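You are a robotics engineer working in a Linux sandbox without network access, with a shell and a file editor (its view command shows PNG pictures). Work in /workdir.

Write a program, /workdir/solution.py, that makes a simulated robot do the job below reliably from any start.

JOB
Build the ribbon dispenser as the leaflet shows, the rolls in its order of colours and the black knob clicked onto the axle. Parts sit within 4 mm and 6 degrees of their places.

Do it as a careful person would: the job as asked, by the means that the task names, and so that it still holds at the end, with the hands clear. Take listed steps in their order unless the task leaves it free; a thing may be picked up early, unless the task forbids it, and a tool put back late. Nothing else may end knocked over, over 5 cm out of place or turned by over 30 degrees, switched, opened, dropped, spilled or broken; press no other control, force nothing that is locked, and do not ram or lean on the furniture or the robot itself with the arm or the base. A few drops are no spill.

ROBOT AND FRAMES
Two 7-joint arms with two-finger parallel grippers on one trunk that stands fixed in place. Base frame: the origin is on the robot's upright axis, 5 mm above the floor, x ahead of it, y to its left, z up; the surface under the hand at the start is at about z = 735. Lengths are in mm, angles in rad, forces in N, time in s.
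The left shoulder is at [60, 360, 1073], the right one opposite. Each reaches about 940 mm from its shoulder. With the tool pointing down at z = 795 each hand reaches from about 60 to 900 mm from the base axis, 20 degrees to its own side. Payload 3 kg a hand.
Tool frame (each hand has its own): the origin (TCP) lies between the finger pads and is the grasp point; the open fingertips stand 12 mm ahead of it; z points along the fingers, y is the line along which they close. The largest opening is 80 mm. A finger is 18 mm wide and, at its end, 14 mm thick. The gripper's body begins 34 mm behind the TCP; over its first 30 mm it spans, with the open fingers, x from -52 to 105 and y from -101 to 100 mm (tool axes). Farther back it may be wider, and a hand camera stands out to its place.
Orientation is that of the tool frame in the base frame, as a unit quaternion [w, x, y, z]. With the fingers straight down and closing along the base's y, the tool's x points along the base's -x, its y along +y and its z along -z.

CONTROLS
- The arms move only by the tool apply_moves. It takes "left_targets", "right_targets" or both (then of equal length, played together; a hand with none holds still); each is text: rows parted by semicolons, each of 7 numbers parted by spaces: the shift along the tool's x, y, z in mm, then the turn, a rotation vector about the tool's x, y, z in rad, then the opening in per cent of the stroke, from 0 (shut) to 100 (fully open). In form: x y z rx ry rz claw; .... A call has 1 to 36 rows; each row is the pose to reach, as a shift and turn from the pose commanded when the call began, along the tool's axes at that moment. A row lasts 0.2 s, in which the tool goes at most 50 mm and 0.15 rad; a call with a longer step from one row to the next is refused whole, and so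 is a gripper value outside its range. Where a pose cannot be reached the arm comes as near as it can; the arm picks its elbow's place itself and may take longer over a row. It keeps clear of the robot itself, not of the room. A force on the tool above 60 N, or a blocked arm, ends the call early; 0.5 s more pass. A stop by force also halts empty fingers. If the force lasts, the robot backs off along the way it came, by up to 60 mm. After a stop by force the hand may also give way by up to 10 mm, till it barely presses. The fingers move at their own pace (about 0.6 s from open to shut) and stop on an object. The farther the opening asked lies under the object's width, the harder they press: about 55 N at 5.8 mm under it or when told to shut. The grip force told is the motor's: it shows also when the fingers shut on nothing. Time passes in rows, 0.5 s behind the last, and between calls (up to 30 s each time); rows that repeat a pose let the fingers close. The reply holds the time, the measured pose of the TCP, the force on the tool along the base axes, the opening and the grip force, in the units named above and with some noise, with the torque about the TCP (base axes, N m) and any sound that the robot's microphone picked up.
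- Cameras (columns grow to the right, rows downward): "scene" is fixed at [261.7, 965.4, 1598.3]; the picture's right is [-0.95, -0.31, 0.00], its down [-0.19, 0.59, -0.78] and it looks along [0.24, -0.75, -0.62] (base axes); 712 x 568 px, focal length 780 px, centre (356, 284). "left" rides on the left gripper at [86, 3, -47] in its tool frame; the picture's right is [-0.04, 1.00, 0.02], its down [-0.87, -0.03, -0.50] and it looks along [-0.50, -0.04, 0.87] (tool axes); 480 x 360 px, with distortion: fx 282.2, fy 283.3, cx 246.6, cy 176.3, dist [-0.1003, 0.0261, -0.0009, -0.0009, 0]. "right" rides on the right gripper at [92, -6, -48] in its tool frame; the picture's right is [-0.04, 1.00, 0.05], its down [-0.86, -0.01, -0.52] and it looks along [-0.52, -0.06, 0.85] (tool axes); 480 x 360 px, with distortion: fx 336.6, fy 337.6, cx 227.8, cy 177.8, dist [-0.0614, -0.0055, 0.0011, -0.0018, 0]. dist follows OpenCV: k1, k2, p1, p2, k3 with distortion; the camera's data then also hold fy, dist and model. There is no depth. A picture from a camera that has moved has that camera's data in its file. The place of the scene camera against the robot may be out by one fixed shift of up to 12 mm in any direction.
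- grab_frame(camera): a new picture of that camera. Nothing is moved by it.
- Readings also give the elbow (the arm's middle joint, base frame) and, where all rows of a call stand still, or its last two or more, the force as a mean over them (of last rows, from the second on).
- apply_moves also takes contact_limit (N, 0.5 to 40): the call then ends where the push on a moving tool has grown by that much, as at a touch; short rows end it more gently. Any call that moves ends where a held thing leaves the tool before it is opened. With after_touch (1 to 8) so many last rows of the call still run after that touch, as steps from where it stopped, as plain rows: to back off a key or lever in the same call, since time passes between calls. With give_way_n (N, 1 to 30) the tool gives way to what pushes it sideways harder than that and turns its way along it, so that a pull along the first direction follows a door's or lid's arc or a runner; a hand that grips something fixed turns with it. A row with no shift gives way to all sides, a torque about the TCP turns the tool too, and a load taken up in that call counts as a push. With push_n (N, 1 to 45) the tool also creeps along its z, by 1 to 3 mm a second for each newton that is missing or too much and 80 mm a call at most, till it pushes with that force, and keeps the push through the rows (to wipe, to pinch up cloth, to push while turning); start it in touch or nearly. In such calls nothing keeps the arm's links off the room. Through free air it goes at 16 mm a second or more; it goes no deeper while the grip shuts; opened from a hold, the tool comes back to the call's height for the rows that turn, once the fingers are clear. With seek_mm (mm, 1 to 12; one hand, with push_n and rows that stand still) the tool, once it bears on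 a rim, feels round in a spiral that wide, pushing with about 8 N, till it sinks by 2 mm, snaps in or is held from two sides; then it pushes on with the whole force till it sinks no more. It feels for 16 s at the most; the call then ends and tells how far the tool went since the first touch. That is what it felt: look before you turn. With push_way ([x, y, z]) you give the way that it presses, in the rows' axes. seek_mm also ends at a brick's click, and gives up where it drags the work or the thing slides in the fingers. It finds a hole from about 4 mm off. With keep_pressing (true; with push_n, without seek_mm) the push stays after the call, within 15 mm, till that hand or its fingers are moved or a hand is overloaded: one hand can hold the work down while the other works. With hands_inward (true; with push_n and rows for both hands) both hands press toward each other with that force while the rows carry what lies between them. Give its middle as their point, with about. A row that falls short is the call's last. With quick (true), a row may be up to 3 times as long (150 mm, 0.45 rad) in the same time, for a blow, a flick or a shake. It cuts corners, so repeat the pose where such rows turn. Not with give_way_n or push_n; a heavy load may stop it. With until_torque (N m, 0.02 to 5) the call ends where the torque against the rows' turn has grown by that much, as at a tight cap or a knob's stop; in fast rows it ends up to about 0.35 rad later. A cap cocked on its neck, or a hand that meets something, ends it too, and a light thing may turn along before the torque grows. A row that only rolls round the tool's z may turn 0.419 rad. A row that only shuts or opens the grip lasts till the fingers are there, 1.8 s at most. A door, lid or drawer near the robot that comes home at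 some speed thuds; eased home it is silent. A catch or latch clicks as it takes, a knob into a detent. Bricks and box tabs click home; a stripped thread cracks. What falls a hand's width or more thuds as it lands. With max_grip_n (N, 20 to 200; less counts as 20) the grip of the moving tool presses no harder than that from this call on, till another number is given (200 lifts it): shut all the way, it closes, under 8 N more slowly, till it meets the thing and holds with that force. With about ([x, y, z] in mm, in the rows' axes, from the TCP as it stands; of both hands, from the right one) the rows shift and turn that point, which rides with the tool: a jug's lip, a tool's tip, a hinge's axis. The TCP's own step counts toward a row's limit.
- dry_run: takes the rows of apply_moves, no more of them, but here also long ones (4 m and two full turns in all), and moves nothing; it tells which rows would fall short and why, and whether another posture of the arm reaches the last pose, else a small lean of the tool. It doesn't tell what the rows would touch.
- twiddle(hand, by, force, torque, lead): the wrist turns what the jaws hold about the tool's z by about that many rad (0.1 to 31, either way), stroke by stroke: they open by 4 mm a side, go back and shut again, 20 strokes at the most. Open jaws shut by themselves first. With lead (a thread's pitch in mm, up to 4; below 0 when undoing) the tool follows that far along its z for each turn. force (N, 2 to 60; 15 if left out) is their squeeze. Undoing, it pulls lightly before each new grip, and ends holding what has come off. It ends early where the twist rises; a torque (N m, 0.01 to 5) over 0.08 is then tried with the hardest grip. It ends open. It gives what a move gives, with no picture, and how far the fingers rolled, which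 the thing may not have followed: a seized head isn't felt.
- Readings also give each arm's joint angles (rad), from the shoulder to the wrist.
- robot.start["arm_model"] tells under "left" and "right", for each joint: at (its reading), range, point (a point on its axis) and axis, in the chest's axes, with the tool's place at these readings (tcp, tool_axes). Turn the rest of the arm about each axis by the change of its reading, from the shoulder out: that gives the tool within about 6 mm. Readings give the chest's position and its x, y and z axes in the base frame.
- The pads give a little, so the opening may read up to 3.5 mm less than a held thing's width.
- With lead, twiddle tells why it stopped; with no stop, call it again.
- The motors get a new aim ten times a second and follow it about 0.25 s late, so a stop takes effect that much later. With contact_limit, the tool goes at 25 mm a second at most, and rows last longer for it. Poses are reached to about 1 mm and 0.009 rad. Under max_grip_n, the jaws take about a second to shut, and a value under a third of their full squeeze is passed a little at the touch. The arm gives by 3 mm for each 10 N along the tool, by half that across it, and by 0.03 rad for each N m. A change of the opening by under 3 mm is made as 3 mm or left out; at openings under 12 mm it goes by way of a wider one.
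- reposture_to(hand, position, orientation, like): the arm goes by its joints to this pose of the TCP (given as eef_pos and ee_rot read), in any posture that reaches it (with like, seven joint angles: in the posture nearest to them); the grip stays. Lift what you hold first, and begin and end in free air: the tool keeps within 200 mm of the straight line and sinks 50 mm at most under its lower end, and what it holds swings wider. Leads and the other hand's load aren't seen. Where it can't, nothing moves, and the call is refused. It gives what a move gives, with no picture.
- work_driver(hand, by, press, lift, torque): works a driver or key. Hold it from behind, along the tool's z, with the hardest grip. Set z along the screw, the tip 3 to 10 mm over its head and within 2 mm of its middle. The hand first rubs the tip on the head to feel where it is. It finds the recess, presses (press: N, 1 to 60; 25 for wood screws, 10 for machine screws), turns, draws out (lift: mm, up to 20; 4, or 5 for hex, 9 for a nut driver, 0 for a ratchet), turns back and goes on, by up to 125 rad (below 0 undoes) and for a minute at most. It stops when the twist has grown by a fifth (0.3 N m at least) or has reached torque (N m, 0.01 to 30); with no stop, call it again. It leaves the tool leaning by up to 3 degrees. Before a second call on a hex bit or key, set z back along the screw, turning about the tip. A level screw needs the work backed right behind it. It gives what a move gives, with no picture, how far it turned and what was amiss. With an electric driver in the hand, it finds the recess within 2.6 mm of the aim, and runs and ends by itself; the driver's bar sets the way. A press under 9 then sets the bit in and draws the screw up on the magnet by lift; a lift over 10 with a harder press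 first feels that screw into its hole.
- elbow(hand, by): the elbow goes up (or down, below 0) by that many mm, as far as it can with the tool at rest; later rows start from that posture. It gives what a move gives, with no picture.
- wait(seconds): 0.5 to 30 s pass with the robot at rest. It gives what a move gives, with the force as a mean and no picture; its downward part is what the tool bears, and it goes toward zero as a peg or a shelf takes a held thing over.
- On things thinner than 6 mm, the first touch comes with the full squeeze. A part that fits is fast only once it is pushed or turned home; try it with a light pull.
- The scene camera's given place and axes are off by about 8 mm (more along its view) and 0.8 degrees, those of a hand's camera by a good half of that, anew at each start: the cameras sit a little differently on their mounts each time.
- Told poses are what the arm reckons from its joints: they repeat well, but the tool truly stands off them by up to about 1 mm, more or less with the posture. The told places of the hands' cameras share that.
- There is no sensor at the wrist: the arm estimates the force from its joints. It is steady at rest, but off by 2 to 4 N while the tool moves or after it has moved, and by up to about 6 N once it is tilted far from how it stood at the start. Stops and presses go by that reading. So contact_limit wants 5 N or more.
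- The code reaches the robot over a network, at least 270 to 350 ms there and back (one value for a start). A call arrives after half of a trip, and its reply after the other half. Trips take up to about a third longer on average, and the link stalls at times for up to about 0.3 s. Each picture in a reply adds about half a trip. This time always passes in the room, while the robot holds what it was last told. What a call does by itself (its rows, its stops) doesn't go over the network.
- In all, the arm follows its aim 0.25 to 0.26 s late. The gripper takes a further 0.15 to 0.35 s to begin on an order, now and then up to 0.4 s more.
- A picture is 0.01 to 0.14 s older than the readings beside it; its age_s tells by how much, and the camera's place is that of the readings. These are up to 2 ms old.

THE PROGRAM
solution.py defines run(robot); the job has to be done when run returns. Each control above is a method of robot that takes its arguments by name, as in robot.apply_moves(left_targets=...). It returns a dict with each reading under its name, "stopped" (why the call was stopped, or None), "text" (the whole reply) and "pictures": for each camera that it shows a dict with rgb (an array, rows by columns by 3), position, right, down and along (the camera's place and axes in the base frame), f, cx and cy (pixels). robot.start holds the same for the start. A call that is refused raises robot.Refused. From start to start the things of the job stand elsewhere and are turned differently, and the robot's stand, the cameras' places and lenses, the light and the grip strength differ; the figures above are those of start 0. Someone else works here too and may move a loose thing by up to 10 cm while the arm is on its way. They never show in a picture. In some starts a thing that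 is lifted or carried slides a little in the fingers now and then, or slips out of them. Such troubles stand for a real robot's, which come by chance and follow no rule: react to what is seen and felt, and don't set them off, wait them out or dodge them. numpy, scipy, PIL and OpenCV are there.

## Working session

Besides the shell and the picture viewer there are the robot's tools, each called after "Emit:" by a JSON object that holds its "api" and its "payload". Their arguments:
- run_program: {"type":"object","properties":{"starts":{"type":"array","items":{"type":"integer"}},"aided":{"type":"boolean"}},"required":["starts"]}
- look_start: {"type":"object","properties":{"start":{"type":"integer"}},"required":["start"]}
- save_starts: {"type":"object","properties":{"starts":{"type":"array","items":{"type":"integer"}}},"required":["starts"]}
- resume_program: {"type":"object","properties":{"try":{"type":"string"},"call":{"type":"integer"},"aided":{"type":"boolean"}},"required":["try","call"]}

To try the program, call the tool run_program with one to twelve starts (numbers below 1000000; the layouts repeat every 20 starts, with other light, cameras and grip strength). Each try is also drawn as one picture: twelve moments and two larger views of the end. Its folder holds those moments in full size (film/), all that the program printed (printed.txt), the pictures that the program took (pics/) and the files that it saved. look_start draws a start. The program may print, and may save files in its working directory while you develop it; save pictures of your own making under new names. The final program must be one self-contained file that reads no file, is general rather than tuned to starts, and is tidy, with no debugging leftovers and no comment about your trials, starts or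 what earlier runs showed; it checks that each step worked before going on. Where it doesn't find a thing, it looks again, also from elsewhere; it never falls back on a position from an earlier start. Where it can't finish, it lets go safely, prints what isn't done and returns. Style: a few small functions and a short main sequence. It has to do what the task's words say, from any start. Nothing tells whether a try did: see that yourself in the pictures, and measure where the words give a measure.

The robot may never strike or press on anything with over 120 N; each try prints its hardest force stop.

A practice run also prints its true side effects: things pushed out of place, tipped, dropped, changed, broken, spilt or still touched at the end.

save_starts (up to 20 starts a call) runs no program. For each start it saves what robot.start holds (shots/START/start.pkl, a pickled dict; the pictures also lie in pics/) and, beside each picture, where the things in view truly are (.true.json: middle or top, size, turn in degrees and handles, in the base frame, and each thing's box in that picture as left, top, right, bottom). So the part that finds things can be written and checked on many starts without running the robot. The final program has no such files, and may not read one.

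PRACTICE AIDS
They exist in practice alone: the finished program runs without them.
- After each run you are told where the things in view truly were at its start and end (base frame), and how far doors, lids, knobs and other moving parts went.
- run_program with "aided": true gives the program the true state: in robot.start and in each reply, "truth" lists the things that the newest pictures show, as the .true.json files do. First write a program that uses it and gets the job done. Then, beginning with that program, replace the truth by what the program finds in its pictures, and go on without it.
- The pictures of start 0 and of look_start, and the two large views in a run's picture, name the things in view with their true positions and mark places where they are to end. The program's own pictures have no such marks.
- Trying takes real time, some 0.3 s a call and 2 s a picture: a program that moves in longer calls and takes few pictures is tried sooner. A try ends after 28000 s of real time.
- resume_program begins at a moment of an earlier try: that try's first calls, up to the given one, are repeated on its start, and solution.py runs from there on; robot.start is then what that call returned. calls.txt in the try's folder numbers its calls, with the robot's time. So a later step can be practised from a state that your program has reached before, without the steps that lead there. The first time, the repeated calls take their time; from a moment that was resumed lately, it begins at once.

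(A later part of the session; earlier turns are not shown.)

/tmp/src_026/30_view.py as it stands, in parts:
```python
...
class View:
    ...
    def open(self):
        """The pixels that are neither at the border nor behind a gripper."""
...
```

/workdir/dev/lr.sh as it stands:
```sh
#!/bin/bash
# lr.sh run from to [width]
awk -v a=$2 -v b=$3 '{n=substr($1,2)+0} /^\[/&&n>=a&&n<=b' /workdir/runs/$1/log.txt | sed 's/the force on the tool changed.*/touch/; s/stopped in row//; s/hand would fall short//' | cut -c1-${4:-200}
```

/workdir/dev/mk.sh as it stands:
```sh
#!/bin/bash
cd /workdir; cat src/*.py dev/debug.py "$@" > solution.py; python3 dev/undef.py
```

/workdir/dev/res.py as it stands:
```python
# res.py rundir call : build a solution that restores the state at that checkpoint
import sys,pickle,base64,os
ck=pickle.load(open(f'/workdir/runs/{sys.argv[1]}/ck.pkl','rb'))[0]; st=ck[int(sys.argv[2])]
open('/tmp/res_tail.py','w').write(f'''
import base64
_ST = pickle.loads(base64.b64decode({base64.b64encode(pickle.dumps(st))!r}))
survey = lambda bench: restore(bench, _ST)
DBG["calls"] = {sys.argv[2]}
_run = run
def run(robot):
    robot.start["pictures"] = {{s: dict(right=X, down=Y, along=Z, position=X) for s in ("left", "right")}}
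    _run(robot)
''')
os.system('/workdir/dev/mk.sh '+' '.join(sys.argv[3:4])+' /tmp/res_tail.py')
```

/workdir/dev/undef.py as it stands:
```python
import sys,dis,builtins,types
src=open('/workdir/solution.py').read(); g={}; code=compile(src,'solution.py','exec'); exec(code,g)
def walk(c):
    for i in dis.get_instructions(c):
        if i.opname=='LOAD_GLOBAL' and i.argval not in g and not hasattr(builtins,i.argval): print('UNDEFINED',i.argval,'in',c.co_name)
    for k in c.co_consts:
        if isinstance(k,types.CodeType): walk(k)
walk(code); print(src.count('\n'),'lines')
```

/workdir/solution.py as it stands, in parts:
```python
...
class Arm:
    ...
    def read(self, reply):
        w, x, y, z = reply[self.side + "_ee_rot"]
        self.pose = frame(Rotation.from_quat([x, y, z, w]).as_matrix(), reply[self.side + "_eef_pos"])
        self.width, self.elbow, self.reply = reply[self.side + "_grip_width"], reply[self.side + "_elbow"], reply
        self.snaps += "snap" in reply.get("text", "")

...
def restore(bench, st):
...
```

```bash
cd /workdir && cat src/80_hand.py src/70_plan.py
```

```text
# ---------------------------------------------------------------- handling parts

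TOUCH, CREEP = 11, 0.04


def hover(bench, arm, *path):
    bench.travel(arm, bench.above(shift(z=55) @ path[0]), *path)


def lower(arm, pose, further=0):
    """Go down to a pose or a little further, slowly over the last stretch; a touch ends it."""
    if arm.move(shift(z=8) @ pose, contact_limit=TOUCH):
        arm.move(shift(z=-further) @ pose, stride=CREEP, contact_limit=TOUCH)


def way_out(bench, part):
    """The shift that draws a part out of the dispenser, if it is in there."""
    depth = part.lead - shortfall(bench, part) if entered(bench, part) else 0
    return shift(*(bench.base.pose[:3, :3] @ part.way_in * -depth))


def pick(bench, part, move):
    """Look at a part once more from above, then take it and lift it."""
    arm, expected = move.arm, part.pose
    arm.opening = STROKE
    hover(bench, arm, move.start)
    views = [bench.picture(arm)]
    if part.holder:
        follow(bench, part.holder, views)
    there = follow(bench, part, views)
    tool, arm.opening = part.pose @ inv(expected) @ move.start, move.width + PLAY
    log("pick", part, gap(move.start, tool))
    if not there or max(gap(move.start, tool)) > 5:
        raise Trouble(f"the {part.name} is not where it was seen")
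    arm.go(shift(z=50) @ tool)
    arm.missed.append(tool)
    lower(arm, tool)
    arm.verify(tool)
    off_centre, out = twist(between(tool, arm.pose) * [1, 0, 1, 0, 1, 0]), way_out(bench, part) @ tool
    arm.grip(0)
    if abs(arm.width - move.width) > 4:
        raise Trouble(f"the fingers did not close on the {part.name}")
    arm.missed.pop()
    part.holder, part.offset, part.width = arm, inv(off_centre) @ move.offset, round(arm.width)
    arm.go(out, shift(z=30) @ out, stride=0.2)


def release(arm, part):
    part.pass_to(None)
    arm.grip(arm.width + PLAY)
    arm.move(shift(z=40) @ arm.aim, stride=0.3)
    arm.opening = STROKE


def side_views(bench, arm, part):
    """The other hand's pictures of a free end of a held part."""
    other, grip, views = bench.other(arm), arm.pose[:3, 3], []
    end = max(part.corners, key=lambda c: np.linalg.norm(c - grip) - 1.2 * np.linalg.norm((c - other.shoulder)[:2]))
    for directions in part.watched:
        with contextlib.suppress(Trouble):
            views.append(bench.look(other, 0.7 * end + 0.3 * part.pose[:3, 3], directions @ part.pose[:3, :3].T,
                                    past=[arm.hand(), *bench.besides(part)]))
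    return views


def grip_holds(bench, arm, part, views):
    """Measure how a part sits in the fingers now; true if it has not slid far."""
    if abs(arm.width - part.width) > 2.5:
        raise Trouble(f"the {part.name} has slipped in the fingers")
    if isinstance(part, Knob):  # the fingers hide too much of it
        log("grip", part, arm.width)
        return True
    before = part.pose
    in_doubt = not follow(bench, part, views) or max(gap(before, part.pose)) > 1.5
    log("grip", part, between(before, part.pose), len(views), arm.width)
    if in_doubt and len(views) == 1:
        part.pose = before
        follow(bench, part, views + side_views(bench, arm, part))
        bench.park(bench.other(arm))
        log("grip2", part, between(before, part.pose))
    return max(gap(before, part.pose)) < 4


def fetch(bench, part, path, arms):
    """Bring a part above the start of a path, held by one of the arms so that it can follow it; returns that arm."""
    if part.holder in bench.boards:
        seek(bench, part)
    for _ in range(10):
        move = part.move = plan(bench, part, path, arms)
        log("plan", part.name, move)
        arm = move.arm
        bench.park(bench.other(arm))
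        if part.held:
            part.offset = move.offset
        else:
            pick(bench, part, move)
        hover(bench, arm, path[0] @ inv(move.offset) if move.lies is None else move.end, move.end)
        if grip_holds(bench, arm, part, [bench.picture(arm)]):
            if move.lies is None:
                return arm
            lay_down(bench, arm, part, move)
    raise Trouble(f"the {part.name} could not be turned into the right grasp")


def lay_down(bench, arm, part, move):
    lower(arm, move.end, 1)
    release(arm, part)
    part.pose, part.stays = move.lies, (*part.stays, move.lies[:3, 3])
    seek(bench, part)


def set_aside(bench, arm, part):
    """Put a part down on a free spot by touch, tilted just as it hangs in the fingers."""
    relief, turns = bench.relief(part), [turn(Z, yaw) @ frame(part.pose[:3, :3]) for yaw in range(-90, 91, 30)]
    places = free_places(bench, part, relief.grown(15), turns, 25)
    tools = places @ inv(part.offset)
    costs = (effort(arm, relief, shift(z=8) @ tools[:, None], part.width)[:, 0] + 20 * in_the_lane(bench, part, places)
             + np.linalg.norm(tools[:, :3, 3] - MIDDLE, axis=1) / 100 - 4 * tools[:, :3, 1] @ arm.pose[:3, 1])
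    tool = tools[cheapest(costs, part)]
    bench.park(bench.other(arm))
    hover(bench, arm, tool)
    lower(arm, tool, 10)
    release(arm, part)


def nudge(bench, part):
    """Shift a part along the ground with the shut fingers, to where they can get round it."""
    costs, arms, paths = zip(*pushes(bench, part), (np.inf, None, None))
    choice, = cheapest(np.array(costs), part)
    arm, (start, *_, end) = arms[choice], paths[choice]
    log("nudge", part, start[:3, 3], end[:3, 3])
    bench.park(bench.other(arm))
    arm.opening = 0
    hover(bench, arm, start, end)
    lower(arm, start)
    arm.verify(start)
    arm.move(end, stride=0.1, contact_limit=TOUCH)
    arm.move(bench.above(arm.aim), stride=0.3)
    arm.opening, part.pose = STROKE, end @ inv(start) @ part.pose
    seek(bench, part)


def withdraw(bench, arm):
    """Lift a hand out from among the things; it keeps only what it is known to hold."""
    if bench.load(arm) and arm.width < 2.5:
        bench.load(arm).pass_to(None)
    if bench.load(arm):
        arm.move(way_out(bench, bench.load(arm)) @ arm.aim, stride=0.2)
    else:
        arm.grip(arm.width + 8)
    arm.move(bench.above(arm.aim), stride=0.3)
    if not bench.load(arm):
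        arm.opening = STROKE


# ---------------------------------------------------------------- choosing grasps and places

REGRASP = 12.0
LANE = np.float32([(x, y, 20) for x in range(-170, 350, 6) for y in range(-45, 46, 9)])


def effort(arm, relief, tools, width):
    """What it costs an arm to open or close its hand at each of these poses; infinite where it cannot."""
    lean, tilt = np.degrees(np.arccos(-0.9999 * tools[..., 2, 2])), np.abs(tools[..., 2, 1])
    cost = np.where((lean < 53) & (tilt < 0.55), (lean / 35) ** 2 + 25 * tilt, np.inf)
    cost[cost > cost.min(-1, keepdims=True) + 3] = np.inf
    fair = tools[cost < np.inf]
    room = relief.vast.gaps(SAME[None], arm.underside(fair))[0]
    cost[cost < np.inf] += arm.strain(fair) + np.where(room > 0, 3 * ramp(room, 30, 0), np.inf)
    for ground, penalty in ((relief, np.inf), (relief.roomy, 2), (relief.wide, 1)):
        cost[cost < np.inf] += np.where(ground.clears(tools[cost < np.inf], hand_points(width), 0.4), 0, penalty)
    return cost


def holds(bench, relief, part, poses, grips):
    """For each arm, grasp and pose of a part: the least effort, and the twin of the pose that gives it."""
    alike = poses[..., None, :, :] @ np.array(part.twins)
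    costs = np.array([[effort(arm, relief, alike @ grasp, width) + cost for grasp, width, cost in grips]
                      for arm in bench.arms])
    return costs.min(-1), np.array(part.twins)[costs.argmin(-1)]


def on_table(bench, points, margin=25):
    """Whether points lie between the things known to stand on the table and the edges that were seen beside them."""
    known = [body.corners for body in (bench.base, bench.leaflet, *bench.boards)]
    for arm, board in zip(bench.arms, bench.boards):
        if abs(arm.wall[1, 3]) < FAR_OFF:
            known.append(carry(arm.wall, carry(inv(arm.wall), board.corners) * X))
    lines = ConvexHull(np.vstack(known)[:, :2]).equations
    return (points[..., :2] @ lines[:, :2].T + lines[:, 2]).max(-1) < -margin


def free_places(bench, part, relief, turns, step):
    """Poses in which a part would lie on level ground with room around it."""
    grid = np.mgrid[420:850:step, -450:451:step, 0:1].reshape(3, -1).T
    grid, places = grid[on_table(bench, grid)], []
    for pose in turns:
        poses = np.array([shift(*point) for point in grid]) @ pose
        flat = np.float32(carry(pose, part.points[::3]) * [1, 1, 0] @ pose[:3, :3])
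        low, high = -relief.gaps(poses, flat).max(1), -relief.wide.gaps(poses, flat).min(1)
        poses[:, 2, 3] = high - carry(pose, part.shape.corners)[:, 2].min()
        within = on_table(bench, grid[:, None] + carry(pose, flat[::3]), 0).all(1)
        places += list(poses[within & (high - low < 0.5)])
    return np.reshape(places, (-1, 4, 4))


def stopovers(bench, part, relief):
    """Places to put a part down for a new grasp; first as it will lie there, then tilted either way."""
    turns = [turn(Z, yaw) @ rest for yaw in range(0, 360, 30) for rest in part.rests
             if yaw == 0 or not (part.round and abs(rest[2, 0]) > 0.9)]
    lying = free_places(bench, part, relief, turns, 50)
    if len(lying) < 15 * len(turns):
        lying = free_places(bench, part, relief, turns, 25)
    for stay in part.stays:
        lying = lying[np.linalg.norm(lying[:, :3, 3] - stay, axis=1) > 40]
    lying = lying[np.argsort(np.hypot(lying[:, 0, 3] - 550, lying[:, 1, 3] / 2), kind="stable")[:30 * len(turns)]]
    stops = np.array([lying @ turn(Y, tilt) for tilt in dict.fromkeys((0, -part.tipping, part.tipping))])
    lowest = (stops[..., 2, :3] @ part.shape.corners.T).min(-1)
    stops[..., 2, 3] += lowest[0] - lowest
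    return stops


Move = collections.namedtuple("Move", "arm start end width offset lies")


def plan(bench, part, path, arms):
    """The next move toward having a part in one of the arms, held so that it can follow a path.

    The move ends at the end of the path, or else at a stopover, and then tells how the part lies there.
    """
    relief, held = bench.relief(part), part.held
    grips = part.grasps + [(inv(part.offset), part.width, 0)] if held else part.grasps
    costs, twins = holds(bench, relief, part, np.array([part.pose, *path]), grips)
    if held:
        costs[..., 0] = np.inf
        costs[bench.arms.index(part.holder), -1, 0] = 0
    onward = finish = costs[..., 1:].max(2) + [[0 if arm in arms else np.inf] for arm in bench.arms]
    if np.isinf(costs[..., 0] + finish).all():
        stops = stopovers(bench, part, relief)
        there, turned = holds(bench, relief, part, stops, grips)
        for _ in range(3):
            via = there + REGRASP + (there[:, :, 0] + onward[..., None]).min((0, 1))
            via[:, :, 1:] += 1
            onward = np.minimum(finish, via.min((2, 3), initial=np.inf))
    choice = cheapest(costs[..., 0] + onward, part)
    arm, (grasp, width, _) = bench.arms[choice[0]], grips[choice[1]]
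    start = part.pose @ twins[choice][0] @ grasp
    if finish[choice] < np.inf:
        grasp = twins[choice][-1] @ grasp
        return Move(arm, start, path[-1] @ grasp, width, inv(grasp), None)
    stop = cheapest(via[choice], part)
    grasp = turned[choice][stop] @ grasp
    return Move(arm, start, stops[stop] @ grasp, width, inv(grasp), stops[0, stop[1]])


def cheapest(costs, part):
    if np.isinf(costs).all():
        raise NoWay(f"no way was found to take the {part.name}")
    return np.unravel_index(np.argmin(costs), costs.shape)


def hindrance(bench, relief, part, pose):
    """The least effort with which a part can be taken at a pose."""
    return holds(bench, relief, part, pose[None], part.grasps)[0].min()


def tracks(bench, relief, part, yaws):
    """Clear ways for a part to slide, never toward the table's edge: start, length and the hindrance at the end."""
    centre = part.pose[:3, 3]
    for yaw, length in itertools.product(yaws, (35, 70)):
        track = shift(*centre[:2], part.corners[:, 2].min()) @ turn(Z, yaw)
        slid = np.array([track @ shift(x) @ inv(track) @ part.pose for x in range(5, length + 1, 5)])
        inward = on_table(bench, slid[-1, :3, 3]) or track[:3, 0] @ (MIDDLE - centre) > length / 2
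        if inward and relief.lean.clears(slid, part.points, -2.5).all():
            yield track, length, max(hindrance(bench, relief, part, pose) for pose in slid[-2:])


def strokes(bench, relief, part):
    """How a fingertip can shift a part: cost, start and length. It pushes along an axis or drags a flat top.

    Where sliding would not free the part, a push high up on a broad side is preferred, which lays it on another face.
    """
    height = np.ptp(part.corners[:, 2])
    axes = np.vstack([e * (part.pose @ twin)[:3, :3].T for twin in part.twins[::3] for e in BOTH])
    for track, length, then in tracks(bench, relief, part, np.unique(heading(axes[np.abs(axes[:, 2]) < 0.5]).round())):
        rear = carry(inv(track), part.corners)[:, 0].min() - 22
        for rise in np.arange(2, height - 3, 4):
            yield min(then + rise / 4, 200 - rear - rise), track @ shift(rear, 0, rise), length + 10
    if not part.round and height < 14:
        for track, length, then in tracks(bench, relief, part, range(0, 360, 30)):
            yield then + 4, track @ shift(z=height - 2.2), length


def pushes(bench, part):
    """Ways to shift a part with the shut fingers: cost, arm and the tool's path."""
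    relief = bench.relief(part)
    for cost, start, length in strokes(bench, relief, part):
        for arm, spin in itertools.product(bench.arms, range(0, 360, 90)):
            path = np.array([start @ shift(x, 0, FINGERTIP) @ aimed(spin) for x in np.linspace(0, length, 6)])
            yield cost + length / 35 + effort(arm, relief, path[:, None], 0).max(), arm, path


def in_the_lane(bench, part, poses):
    """Whether a part would lie where the axle and the knob are brought to the base, for each of many poses."""
    local = inv(bench.base.pose) @ poses
    x, y, z = (local[:, k, :3] @ part.points.T + local[:, k, 3:] for k in range(3))
    return ((x > LANE[0, 0]) & (x < LANE[-1, 0] - 20) & (np.abs(y) < 35) & (z > LANE[0, 2])).any(1)


def building_site(bench):
    """Where the base faces the robot, within reach of both hands and with room at its ends."""
    base, relief = bench.base, bench.relief(bench.base)
    sites = free_places(bench, base, relief, [turn(Z, yaw) for yaw in range(-130, -49, 5)], 10)
    cost = np.abs(heading(sites[:, :3, 0]) + 90) / 15 + 6 * ~relief.clears(sites, LANE)
    for arm in bench.arms:
        far_end = sites[:, :3, 3] + 60 * arm.sign * sites[:, :3, 0]
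        cost += (np.maximum(np.linalg.norm((far_end - arm.shoulder)[:, :2], axis=1) - 700, 0) / 50) ** 2
    cost += np.abs(sites[:, 0, 3] - 610) / 70 + ~relief.grown(35).clears(sites, base.points, -1)
    return sites[np.argmin(cost)] if len(sites) else base.pose
```

```bash
cd /workdir && cat src/50_arm.py src/55_bench.py dev/debug.py
```

```text
# ---------------------------------------------------------------- arms

STROKE = 80.0
HOME_X, HOME_Y = 410, 365
ROW_MM, ROW_DEGREES, MOST_ROWS = 42.0, 7.5, 23
JOINT_BULGE = 125
HAND_EXTREMES = np.array([(x, y, z, 1) for x, y in ((110, 0), (-60, 0), (0, 103), (0, -103)) for z in (-35, -230)])


class Trouble(Exception):
    """A step did not work."""


class NoWay(Trouble):
    """No move was found for a step."""


class Arm:
    def __init__(self, robot, side):
        self.robot, self.side = robot, side
        self.sign = 1 if side == "left" else -1
        chest = frame(np.transpose(robot.start["chest axes"]), robot.start["chest position"])
        self.shoulder = carry(chest, [60, 360 * self.sign, 0])
        self.home = shift(HOME_X, HOME_Y * self.sign, 1100) @ aimed(0, 5)
        self.porch = shift(140, -30 * self.sign) @ self.home
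        self.posture = [-0.25 * self.sign, -0.6, 0.22 * self.sign, 2.55, 0.12 * self.sign, 1.3, -0.12 * self.sign]
        self.wall, self.missed, self.snaps = shift(y=620 * self.sign), [], 0
        self.read(robot.start)
        self.aim, self.opening = self.pose, STROKE
        self.camera = Camera(inv(self.pose) @ told_pose(robot.start["pictures"][side]))

    def read(self, reply):
        w, x, y, z = reply[self.side + "_ee_rot"]
        self.pose = frame(Rotation.from_quat([x, y, z, w]).as_matrix(), reply[self.side + "_eef_pos"])
        self.width, self.elbow, self.reply = reply[self.side + "_grip_width"], reply[self.side + "_elbow"], reply
        self.snaps += "snap" in reply.get("text", "")

    def hand(self, margin=0):
        return Body(hand_shape(round(self.width), margin), self.pose)

    def wrist(self, poses):
        """The wrist's place, its bearing from the shoulder, and its roll off the middle of its range."""
        across, closing, along, place = np.moveaxis(poses[..., :3, :], -1, 0)
        flange = place - 207 * along
        forearm = unit((flange - self.shoulder) * [1, 1, 0]) - 0.45 * Z
        offset = unit(np.cross(along, np.cross(forearm, along)))
        roll = np.degrees(np.arctan2(-(offset * closing).sum(-1), -(offset * across).sum(-1))) + 45 * self.sign
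        return flange - 88 * offset, heading(forearm), (roll + 180) % 360 - 180

    def underside(self, poses):
        """The lowest point of the wrist's housing, which dips as the axis of its joint tilts."""
        place = self.wrist(poses)[0]
        axis = unit(np.cross(poses[..., :3, 2], place - poses[..., :3, 3]))
        return place - (72 + 75 * np.abs(axis[..., 2:])) * Z

    def room(self, points):
        """How far points are from the wall on this arm's side."""
        return -self.sign * carry(inv(self.wall), points)[..., 1]

    def strain(self, poses):
        """How awkward poses are for this arm; infinite where they are out of its reach."""
        place, _, roll = self.wrist(poses)
        distance = np.linalg.norm(place - self.shoulder, axis=-1)
        strain = 3 * ramp(distance, 660, 718) + 3 * ramp(distance, 310, 235) + 3 * ramp(np.abs(roll), 100, 160)
        strain += 2 * ramp(self.room(place), JOINT_BULGE + 75, JOINT_BULGE + 15)
        beyond = (distance > 718) | (distance < 235) | (np.abs(roll) > 160)
        extremes = np.swapaxes(poses[..., :3, :] @ HAND_EXTREMES.T, -1, -2)
        at_other_home = (extremes[..., 0] < HOME_X + 115) & (self.sign * extremes[..., 1] < 150 - HOME_Y)
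        beyond |= (at_other_home | (self.room(extremes) < 15)).any(-1) | (self.room(place) < JOINT_BULGE + 15)
        for missed in self.missed:
            beyond |= np.all(np.linalg.norm(poses - missed, axis=-2) < [0.15, 0.15, 0.15, 40], axis=-1)
        return np.where(beyond, np.inf, strain)

    def coordinates(self, pose):
        """Place, swing and spin of a pose; straight lines in these keep the wrist within its range."""
        axis = np.cross(-Z, pose[:3, 2])
        swing = unit(axis) * np.arctan2(np.linalg.norm(axis), -pose[2, 2])
        spin = heading(Rotation.from_rotvec(-swing).apply(-pose[:3, 0]))
        _, bearing, roll = self.wrist(pose)
        spin += 360 * round((bearing + roll - 45 * self.sign - spin) / 360)
        return np.r_[pose[:3, 3], swing, spin]

    def way(self, targets, stride):
        """Poses, a row apart, that lead through the targets."""
        poses, stops = [], [self.coordinates(pose) for pose in (self.aim, *targets)]
        for a, b in zip(stops, stops[1:]):
            degrees = np.degrees(np.linalg.norm((b - a)[3:6])) + abs((b - a)[6])
            count = int(max(np.linalg.norm((b - a)[:3]) / ROW_MM, degrees / ROW_DEGREES) / stride) + 1
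            poses += [twist(c[:6]) @ aimed(c[6]) for c in np.linspace(a, b, count + 1)[1:]]
        return poses

    def rows(self, poses):
        rows = np.array([[*between(self.aim, pose), 100 * self.opening / STROKE] for pose in poses])
        for before, spin in zip(rows[:, 3:6], rows[1:, 3:6]):
            if np.linalg.norm(spin - before) > np.pi:
                spin -= 2 * np.pi * unit(spin)
        return {self.side + "_targets": "; ".join(" ".join("%.5f" % v for v in row) for row in rows)}

    def reaches(self, *targets):
        try:
            return "every row is in reach" in self.robot.dry_run(**self.rows(self.way(targets, 7)))["text"]
        except self.robot.Refused:
            return False

    def send(self, poses, **options):
        """Play rows; true if all of them ran."""
        self.read(self.robot.apply_moves(**self.rows(poses), **options))
        whole = not self.reply["stopped"] and "out of reach" not in self.reply["text"]
        self.aim = poses[-1] if whole else self.pose
        return whole

    def move(self, *targets, stride=1.0, **options):
        """Go through the targets, keeping an eye on the elbow; true if nothing stopped the arm."""
        poses = self.way(targets, stride)
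        while poses:
            if stride == 1 and not options:
                self.tuck_in()
            elif self.room(self.elbow) < JOINT_BULGE + 25 * stride:
                self.read(self.robot.elbow(hand=self.side, by=60))
            count = int(np.clip((self.room(self.elbow) - JOINT_BULGE) / (14 * stride), 2, MOST_ROWS))
            if not self.send(poses[:count], **options):
                return False
            del poses[:count]
        return True

    def go(self, *targets, **options):
        self.move(*targets, **options)
        self.verify(targets[-1])

    def verify(self, pose):
        if max(gap(pose, self.pose)) > 3.5:
            raise Trouble(f"the {self.side} arm stopped short ({self.reply['stopped'] or 'out of reach'})")

    def grip(self, opening):
        self.opening = float(np.clip(opening, 0, STROKE))
        self.send([self.aim] * 2)

    def reposture(self, pose, joints):
        """Go to a pose by the joints, in the posture nearest to the given one."""
        orientation = np.roll(Rotation.from_matrix(pose[:3, :3]).as_quat(), 1).tolist()
        with contextlib.suppress(self.robot.Refused):
            self.read(self.robot.reposture_to(hand=self.side, position=pose[:3, 3].tolist(),
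                                              orientation=orientation, like=joints))
            self.aim = self.pose if self.reply["stopped"] else pose

    def tuck_in(self):
        """Swing an elbow that has wandered out toward the wall back in; the tool may sway meanwhile."""
        first, second, third, *others = map(float, self.reply[self.side + "_joint angles"])
        swing = min(max(third, -0.45), 0.45)
        if self.sign * swing < -0.1 and self.room(self.elbow) < JOINT_BULGE + 30 + 120 * abs(swing):
            self.reposture(self.aim, [first + swing, second, third - swing, *others])


# ---------------------------------------------------------------- moving about over the table

MIDDLE = np.array([680.0, 0.0, 735.0])
HEADROOM = 112.0


class Relief:
    """The height of the things on the table, on a grid of 1 mm."""

    corner, size = np.array([150, -900]), np.array([1200, 1800])

    def __init__(self, bodies, floor):
        self.heights = np.full(self.size, floor, np.float32)
        for body in bodies:
            for planes, corners in zip(body.shape.planes, np.split(body.corners, body.shape.breaks)):
                self.add(planes @ inv(body.pose), corners[:, :2] - self.corner)

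    def add(self, planes, corners):
        (x0, y0), (x1, y1) = np.clip([corners.min(0), corners.max(0) + 1], 0, self.size).astype(int)
        cells = np.moveaxis(np.mgrid[x0:x1, y0:y1], 0, 2) + self.corner
        slope = planes[:, 2] + 1e-9
        crossing = -(cells @ planes[:, :2].T + planes[:, 3]) / slope
        top, bottom = crossing[..., slope > 0].min(2), crossing[..., slope < 0].max(2)
        self.heights[x0:x1, y0:y1] = np.maximum(self.heights[x0:x1, y0:y1], top * (top > bottom))

    def grown(self, margin):
        new = copy.copy(self)
        new.heights = (cv2.dilate if margin > 0 else cv2.erode)(self.heights, np.ones([2 * abs(margin) + 1] * 2))
        return new

    def roomy(self):
        return self.grown(3)

    def wide(self):
        return self.grown(10)

    def vast(self):
        return self.grown(70)

    def lean(self):
        return self.grown(-3)

    def gaps(self, poses, points):
        """How high points are above the relief, for each of many poses."""
        x, y, z = (np.float32(poses[:, k, :3]) @ points.T + np.float32(poses[:, k, 3:]) for k in range(3))
        cells = [np.clip(v + (0.5 - c), 0, n - 1).astype(np.int32) for v, c, n in zip((x, y), self.corner, self.size)]
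        return z - self.heights[tuple(cells)]

    def misfit(self, poses, shape, slack):
        """By how much more than the slack a shape would float above the relief or, below 0, be sunk in it."""
        points = np.vstack([shape.samples(50)[:, :3], shape.samples(9)[:, :3] / 4])
        sunk = np.minimum(self.lean.gaps(poses, points).min(1) + slack, 0)
        return sunk + np.maximum(self.roomy.gaps(poses, points).min(1) - slack - 40, 0)

    def clears(self, poses, points, least=0.0):
        clear = np.ones(len(poses), bool)
        for some in np.split(points, range(84, len(points), 400)):
            clear[clear] = self.gaps(poses[clear], some).min(1) >= least
        return clear


class Bench:
    """The two arms and what is known of the things before them."""

    def __init__(self, robot):
        self.robot = robot
        self.arms = self.left, self.right = Arm(robot, "left"), Arm(robot, "right")
        self.things, self.table, self.scale = [], MIDDLE[2], 1.0
        self.base, self.leaflet, self.boards = None, None, []

    def other(self, arm):
        return self.right if arm is self.left else self.left

    def load(self, arm):
        return next((thing for thing in self.things if thing.holder is arm), None)

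    def besides(self, *bodies):
        return [thing for thing in self.things if thing not in bodies and thing.holder not in filter(None, bodies)]

    def relief(self, part):
        return Relief(self.besides(part), self.table)

    def airspace(self, arm):
        """What an arm has to stay above on its way: the level of all parts, the leaflet, the other hand."""
        tall = [thing for thing in self.besides(self.load(arm)) if thing.corners[:, 2].max() > self.table + HEADROOM]
        return Relief(tall + [self.other(arm).hand()], self.table + HEADROOM).grown(22)

    def bulk(self, arm):
        """Points on an arm's hand and on what it holds."""
        part = self.load(arm)
        points = hand_shape(STROKE).edges[::8, :3]
        return np.float32(np.vstack([points, carry(part.offset, part.points[::3])]) if part else points)

    def above(self, pose, height=130):
        return shift(z=max(0, self.table + height - pose[2, 3])) @ pose

    def travel(self, arm, target, *onward):
        """Take an arm up, across and down to a pose, provided that it can also go on from there."""
        for way in itertools.islice(self.routes(arm, target), 3):
            if arm.reaches(*way, *onward):
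                arm.go(*way)
                return arm.tuck_in()
        arm.missed += [target, *onward]
        raise Trouble(f"the {arm.side} arm found no way")

    def routes(self, arm, target):
        """The lowest clear way to a pose, then ways that swing nearer to the robot."""
        airspace, bulk = self.airspace(arm), self.bulk(arm)
        for back in (0, 120, 240):
            for height in (130, 160, 200, 260, 340):
                up, over = self.above(arm.aim, height), self.above(target, height)
                way = [up, *[shift(-back * ramp(pose[0, 3], 350, 750)) @ pose for pose in (up, over) if back], over]
                if airspace.clears(np.array(arm.way(way, 0.5)[len(arm.way([up], 0.5)):]), bulk).all():
                    yield way + [target]
                    break

    def park(self, *arms):
        """Take arms home; one that holds something waits over the table, so that nothing can fall to the floor."""
        for arm in arms:
            if self.load(arm):
                board = self.boards[self.arms.index(arm)]
                wait = shift(board.pose[0, 3], HOME_Y * arm.sign, self.table + 190) @ aimed(0)
                arm.move(*next(self.routes(arm, wait), [self.above(arm.aim, 190)]))
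            elif gap(arm.aim, arm.home)[0] > 5:
                ways = itertools.chain(self.routes(arm, arm.porch), self.routes(arm, arm.home))
                arm.move(*next(ways, [self.above(arm.aim, 300)]))
                if arm.pose[2, 3] > self.table + HEADROOM + 70:
                    arm.reposture(arm.home, arm.posture)

    def picture(self, arm):
        picture = self.robot.grab_frame(camera=arm.side)["pictures"][arm.side]
        return View(picture, arm.camera, [arm.hand(3), self.other(arm).hand(3)])

    def look(self, arm, point, directions, distance=170, past=(), unlike=()):
        """Take a picture of a point, about along one of the directions, past some bodies, unlike other directions."""
        turns = [aimed(yaw, lean) for yaw in range(0, 360, 15) for lean in (-40, -28, -15, 0, 15, 30)]
        aims = [inv(shift(*carry(arm.camera.mount, np.array([0, -0.1, 1]) * (distance + more))))
                for more in (0, 40, 90, 150, 250)]
        poses = (shift(*point) @ np.array(turns)[:, None] @ np.array(aims)).reshape(-1, 4, 4)
        sights = point - (poses @ arm.camera.mount)[:, :3, 3]
        cost = (arm.strain(poses) + np.linalg.norm(sights, axis=1) / 60
                + 3 * np.arccos(0.999 * (unit(sights) @ unit(np.array(directions)).T).max(1))
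                + 2 * sum(ramp(unit(sights) @ unit(direction), 0.92, 1) for direction in unlike)
                + 10 * sum(body.hides(point, point - sights) for body in past)
                + 20 * ramp(arm.sign * (poses[:, 1] - self.other(arm).pose[1]) @ [0, 0, -180, 1], 280, 200))
        cost[~self.airspace(arm).clears(poses, self.bulk(arm), 5)] = np.inf
        for choice in np.argsort(cost)[:min(6, np.isfinite(cost).sum())]:
            with contextlib.suppress(Trouble):
                self.travel(arm, poses[choice])
                return self.picture(arm)
        raise Trouble(f"the {arm.side} arm found no place to look from")

    def look_around(self, arm, point, yaws, distance, past=(), slant=27):
        """Pictures of a point from several sides; the yaws count from the arm's bearing to it."""
        self.park(self.other(arm))
        bearing, views = heading(point - arm.shoulder), []
        for yaw in yaws:
            unlike = [point - view.pose[:3, 3] for view in views] + [-Z] * (slant > 20)
            views.append(self.look(arm, point, [aimed(bearing + yaw, -slant)[:3, 2]], distance, past, unlike))
        return views

    def nearest(self, point):
        return min(self.arms, key=lambda arm: np.linalg.norm(point - arm.shoulder) + 1000 * bool(self.load(arm)))




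# ================= development hooks
import pickle, time, os, sys, json
np.set_printoptions(precision=2, suppress=True, linewidth=250)
DBG = dict(calls=0, truth=[], n=0, shots=[], bench=None, clock=0)
def desc(a, T):
    yaw = heading(T[:3, 1]) - 90; l = turn(Z, -yaw) @ T
    return f"{a.side[0]}({T[0,3]:.0f},{T[1,3]:.0f},{T[2,3]:.0f} y{yaw:.0f} l{np.degrees(np.arctan2(l[2,0],-l[0,0])):.0f} d{np.linalg.norm(a.wrist(T)[0]-a.shoulder):.0f} r{a.wrist(T)[2]:.0f})"
def fmt(v):
    if isinstance(v, Move): return f"w{v.width} {desc(v.arm,v.start)}>{desc(v.arm,v.end)}" + (" via" if v.lies is not None else "")
    if isinstance(v, Body): return f"{v.name} s{v.support:.2f}" + (f" e{truth_error(v)}" if DBG["truth"] and isinstance(v, Part) else "")
    if isinstance(v, np.ndarray) and v.shape == (6,): return str(np.r_[v[:3], np.degrees(v[3:])].round(1))
    if isinstance(v, (float, np.floating)): return "%.2f" % v
    if isinstance(v, tuple): return "(" + " ".join(map(fmt, v)) + ")"
    return str(v)
def log(*a):
    if isinstance(a[-1], list) and isinstance(a[-1][0], View):
        b, views, a = a[1], a[-1], a[:-1]
        if a[0] == "find": a += (b.score, b.pose[:3, 3].round(1), b.pose[:3, 0])
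        if a[0] != "find" or not a[2] or a[3] not in (230, 300): overlay(a[0] + " " + b.name, [b], [v for v in views if v.shows(b.pose[:3, 3])] or views, DBG["bench"].things)
    with open("log.txt", "a") as f: f.write(f"[{DBG['calls']} {DBG['clock']:.0f}s] " + " ".join(map(fmt, a)) + "\n")
class Spy:
    def __init__(self, robot): self.r = robot; self.start = robot.start; self.Refused = robot.Refused
    def __getattr__(self, name):
        f = getattr(self.r, name)
        def call(**k):
            DBG["calls"] += 1
            try: r = f(**k)
            except self.Refused as e: log("   REFUSED", name, str(e)[:150]); raise
            DBG["clock"] = r.get("clock", DBG["clock"])
            if name == "grab_frame":
                DBG["truth"] = r.get("truth", []); b = DBG["bench"]
                DBG["shots"].append((DBG["calls"], k["camera"], [(a.pose, a.width) for a in b.arms], DBG["truth"], state(b) if hasattr(b, "parts") else None))
            elif name == "dry_run":
                if "every row" not in r["text"]: log("   dry:", r["text"][:260].replace("\n", " "))
            else:
                if DBG["bench"].right.room(r.get("right_elbow", [0, 0, 0])) < 160: log("   ELBOW", name, DBG["bench"].right.room(r["right_elbow"]), r["right_elbow"], r["right_eef_pos"], r["right_joint angles"][:3])
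                extra = [l for l in r["text"].split("\n") if not l.startswith(("left_", "right_", "clock", "chest", "left joints", "right joints"))]
                if r["stopped"] or "reach" in r["text"] or any(w in r["text"].lower() for w in ("leant", "click", "thud", "heard", "microphone")) or "push_n" in k: log("   move:", {x: y for x, y in k.items() if "targets" not in x and x != "push_way"}, " | ".join(extra).replace("the commanded pose now lies on the row's line, as far along as the tool got", "").replace("the force on the tool changed by as much as was asked", "touch").replace("the commanded pose is now the measured one", "=measured")[:420], *[s[0] + str(np.r_[r[s + "_wrist_force"], r[s + "_ft_torque"]]) + str(np.round(r[s + "_eef_pos"])) for s in ("left", "right") if s + "_targets" in k or "push_n" in k])
            return r
        return call
_init = Bench.__init__
def _binit(self, robot): _init(self, Spy(robot)); DBG["bench"] = self
Bench.__init__ = _binit
def truth_error(p):
    ts = [t for t in DBG["truth"] if p.name.split()[-1] in t["name"]]
    c = p.corners; own = (p.shape.corners.max(0) + p.shape.corners.min(0)) / 2
    return min((carry(p.pose, own) - t["centre"] for t in ts), key=np.linalg.norm).round(1) if ts else None
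def overlay(tag, bodies, views, others):
    ims = []
    for v in views[:4]:
        im = cv2.resize(np.uint8(np.clip(v.image[..., ::-1] * 190, 0, 255)), None, fx=1.6, fy=1.6, interpolation=cv2.INTER_CUBIC)
        for b in bodies:
            P, _, m, w = sight(b, v, {*bodies, *others} - {b}, 2)
            if len(P):
                for p, e, w1 in zip(v.project(P), m, w): cv2.circle(im, tuple((((p + .5) * 1.6 - .5) * 8).astype(int)), 5, (255, 0, 0) if w1 < .3 else (0, 255, 0) if abs(e) < .8 else (0, 0, 255), -1, cv2.LINE_AA, 3)
        ims.append(im[::-1, ::-1])
    if len(ims) == 3: ims.append(ims[0] * 0)
    DBG["n"] += 1
    if ims: cv2.imwrite(f"f{DBG['calls']:03d}_{tag.replace(' ','_')}.jpg", np.vstack([np.hstack(ims[i:i + 2]) for i in range(0, len(ims), 2)]), [cv2.IMWRITE_JPEG_QUALITY, 80])
_follow = follow
def follow(bench, body, views):
    r = _follow(bench, body, views)
    if isinstance(body, Part): overlay("follow " + body.name, [body], views, bench.things)
    return r
_survey = survey
def survey(bench):
    bench.parts = _survey(bench); return bench.parts
def state(bench):
    parts = bench.parts
    def who(h): return None if h is None else bench.boards.index(h) if h in bench.boards else getattr(h, "side", "base")
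    return dict(table=bench.table, scale=parts[0].lead / type(parts[0]).lead, order=[list(HUES).index(p.name.split()[0]) for p in parts[2:8]], rev=True, walls=[a.wall for a in bench.arms],
              flags=[(p.done, p.needs_snap) for p in [bench.base, *parts]], known=[p in bench.things for p in parts],
              arms=[(a.aim, a.opening, a.camera.error, a.camera.grey, a.camera.mount) for a in bench.arms],
              things=[(t.offset, who(t.holder), getattr(t, "width", 0)) for t in [bench.base, bench.leaflet, *bench.boards, *parts]])
def checkpoint(bench):
    bench.robot.wait(seconds=0.5)
    DBG.setdefault("ck", {})[DBG["calls"]] = state(bench); log("checkpoint")

def restore(bench, st):
    s = st["scale"]; bench.table = st["table"]
    for a, (aim, op, err, grey, mount) in zip(bench.arms, st["arms"]): a.aim, a.opening, a.camera.error, a.camera.grey, a.camera.mount = aim, op, err, grey, mount
    bench.base, bench.leaflet, bench.boards = Base(s), Fixture("leaflet", leaflet_shape(), X), [Fixture("board", roll_board_shape().scaled(s), X), Fixture("board", parts_board_shape().scaled(s), X)]
    bench.scale = s
    parts = [Cheek(s, -1), Cheek(s, 1), *[Roll(s, c, 5 - i if st.get("rev") else i) for i, c in enumerate(st["order"])], Axle(s), Knob(s), Rail(s)]
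    bench.things = [bench.base, bench.leaflet, *bench.boards, *parts]
    for t, (off, who, w) in zip(bench.things, st["things"]): t.offset, t.holder, t.width = off, bench.boards[who] if isinstance(who, int) else who and getattr(bench, who), w
    for p, f in zip([bench.base, *parts], st.get("flags", ())): p.done, p.needs_snap = f
    for a, o in zip(bench.arms, st.get("walls", ())): a.wall = o
    for p, k in zip(parts, st.get("known", ())):
        if not k: bench.things.remove(p)
    return parts

_run0 = run
def run(robot):
    try: _run0(robot)
    except Exception:
        import traceback; log("CRASH", traceback.format_exc()[-700:]); print("CRASH", traceback.format_exc()[-200:])
    pickle.dump((DBG.get("ck"), DBG["shots"]), open("ck.pkl", "wb")); log("cpu", time.process_time())
```

```bash
cd /workdir && python3 - <<'E'
s=open('dev/res.py').read()
s=s.replace("survey = lambda bench: restore(bench, _ST)","def survey(bench):\n    bench.parts = restore(bench, _ST)\n    return bench.parts")
open('dev/res.py','w').write(s)
E
python3 dev/res.py 036_start122 704; tail -12 solution.py | cut -c1-150
```

```text
2075 lines
    pickle.dump((DBG.get("ck"), DBG["shots"]), open("ck.pkl", "wb")); log("cpu", time.process_time())

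import base64
_ST = pickle.loads(base64.b64decode(b'gASVAxAAAAAAAAB9lCiMBXRhYmxllIwWbnVtcHkuX2NvcmUubXVsdGlhcnJheZSMBnNjYWxhcpSTlIwFbnVtcHmUjAVkdHlwZZSTlIwCZjiUiYiH
def survey(bench):
    bench.parts = restore(bench, _ST)
    return bench.parts
DBG["calls"] = 704
_run = run
def run(robot):
    robot.start["pictures"] = {s: dict(right=X, down=Y, along=Z, position=X) for s in ("left", "right")}
    _run(robot)
```

Emit:
{"api": "resume_program", "payload": {"try": "036_start122", "call": 704, "aided": true}}

```text
start 122: the program ran to its end; ended at 1653 s after 101 calls; force stops 0; side effects: none; picture: runs/039_start122/film.png
truly, at the start (base frame, mm): ribbon dispenser base middle [712.0, 165.0, 763.0], turned 166.0 degrees; ribbon roll middle [738.0, 462.0, 781.0], turned 10.0 degrees; ribbon roll middle [750.0, 413.0, 781.0], turned -151.0 degrees; ribbon roll middle [637.0, 413.0, 781.0], turned 10.0 degrees; ribbon roll middle [648.0, 364.0, 781.0], turned 16.0 degrees; ribbon roll middle [625.0, 461.0, 781.0], turned -170.0 degrees; ribbon roll middle [761.0, 365.0, 781.0], turned -103.0 degrees; wooden cheek middle [813.0, -214.0, 795.0], turned 66.0 degrees; wooden cheek middle [782.0, -284.0, 795.0], turned 66.0 degrees; steel axle middle [699.0, -220.0, 767.0], turned 156.0 degrees; wooden rail middle [584.0, -151.0, 755.0], turned 62.0 degrees; black end knob middle [806.0, -173.0, 763.0], turned -153.0 degrees; parts board middle [691.0, 412.0, 761.0], turned -77.0 degrees; parts board middle [719.0, -225.0, 759.0], turned -114.0 degrees
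truly, at the end (base frame, mm): ribbon dispenser base middle [595.0, 82.0, 763.0], turned -90.0 degrees; ribbon roll middle [602.0, 144.0, 784.0], turned 0.0 degrees; ribbon roll middle [602.0, 120.0, 784.0], turned 0.0 degrees; ribbon roll middle [603.0, 93.0, 784.0], turned -180.0 degrees; ribbon roll middle [603.0, 69.0, 784.0], turned -180.0 degrees; ribbon roll middle [603.0, 44.0, 784.0], turned 0.0 degrees; ribbon roll middle [603.0, 19.0, 784.0], turned 0.0 degrees; wooden cheek middle [602.0, 164.0, 798.0], turned 90.0 degrees; wooden cheek middle [603.0, 0.0, 798.0], turned 90.0 degrees; steel axle middle [604.0, 80.0, 783.0], turned -180.0 degrees; wooden rail middle [602.0, 82.0, 833.0], turned 90.0 degrees; black end knob middle [603.0, 178.0, 783.0], turned -180.0 degrees; parts board middle [690.0, 412.0, 761.0], turned -77.0 degrees
Trying again, as no way was found to take the rail.
The ribbon dispenser is built.
```

```bash
cd /workdir && dev/lr.sh 039_start122 700 1000 190
```

```text
[705 1440s] checkpoint
[715 1452s]    follow board s0.90 0.80 [ 0.1 -0.3  0.   0.   0.  -0. ]
[715 1452s] find rail s0.98 e[-0.   0.4  0.1] True 25 0.72 [ 584.  -150.6  755.1] [-0.47 -0.88  0.  ]
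[715 1452s] TROUBLE no way was found to take the rail
[731 1485s] find base s0.81 e[-0.6 -0.9  0.4] True 25 0.30 [602.   81.1 749.2] [ 0. -1. -0.]
[743 1507s]    follow board s0.91 0.81 [ 0.  0. -0.  0. -0.  0.]
[743 1507s] find rail s0.98 e[-0.   0.4  0.3] True 25 0.73 [ 584.  -150.6  755.3] [-0.47 -0.88  0.  ]
[743 1507s] nudge rail s0.98 e[-0.   0.4  0.3] [ 583.96 -150.63  770.71] [ 566.46 -120.32  770.71]
[764 1564s]    follow board s0.90 0.80 [ 0.1 -0.1  0.   0.  -0.  -0. ]
[764 1564s] find rail s0.96 e[-0.4  0.1  0.3] True 25 0.77 [ 565.6 -119.9  755.3] [-0.48 -0.88  0.  ]
[768 1577s] checkpoint
[768 1577s] plan rail w21 r(566,-120,764 y61 l0 d483 r-9)>r(602,81,841 y-270 l-0 d612 r6)
[772 1583s]    follow rail s0.96 e[-0.   0.1  0.3] 0.86 [-0.2  0.3  0.  -0.  -0.  -0.1]
[772 1583s] pick rail s0.96 e[-0.   0.1  0.3] (0.36 0.06)
[780 1598s]    follow rail s0.93 e[-0.2  0.6 -0.2] 0.84 [ 0.2  0.1 -1.2  0.1  0.2 -0. ]
[780 1598s] grip rail s0.93 e[-0.2  0.6 -0.2] [-0.   0.  -0.2 -0.   0.2  0. ] 1 20.20
[785 1610s]    follow base s0.88 e[-0.4 -1.2  0.5] 0.78 [ 0.2  0.2  0.   0.  -0.   0. ]
[785 1610s] sight base s0.88 e[-0.4 -1.2  0.5] [0.2 0.2 0.  0.  0.  0. ]
[785 1610s]    follow rail s0.94 e[-0.4  0.2 -0.3] 0.84 [ 0.7  0.  -0.1 -0.  -0.3  0. ]
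[785 1610s] grip rail s0.94 e[-0.4  0.2 -0.3] [ 0.1  0.1 -0.  -0.  -0.1 -0. ] 2 20.20
[786 1614s]    at [ 0.3  0.5 18.8  0.1  0.  -0.1]
[789 1617s]    follow base s0.82 e[-0.3 -2.   0.5] 0.63 [ 9.9 -0.  -0.  -0.  -0.   0.1]
[789 1617s] in [-1.5 -0.2  1.7  0.   0.  -0.1] base s0.82 e[-0.3 -2.   0.5]
[799 1639s]    follow base s0.91 e[-0.6 -1.2  0.5] 0.81 [-0.9 -0.3 -0.  -0.   0.  -0.1]
[799 1639s] check rail s0.33 e[-0.2 -1.1 -0.3] 0.91 [-0.  -0.1  0.5  0.3 -0.1 -0. ] [0.95, 0.87, 0.86, 0.6, 0.45, 0.2, 0.24]
[805 1653s] cpu 40.54
```

```bash
cd /workdir && dev/mk.sh
```

```text
2064 lines
```

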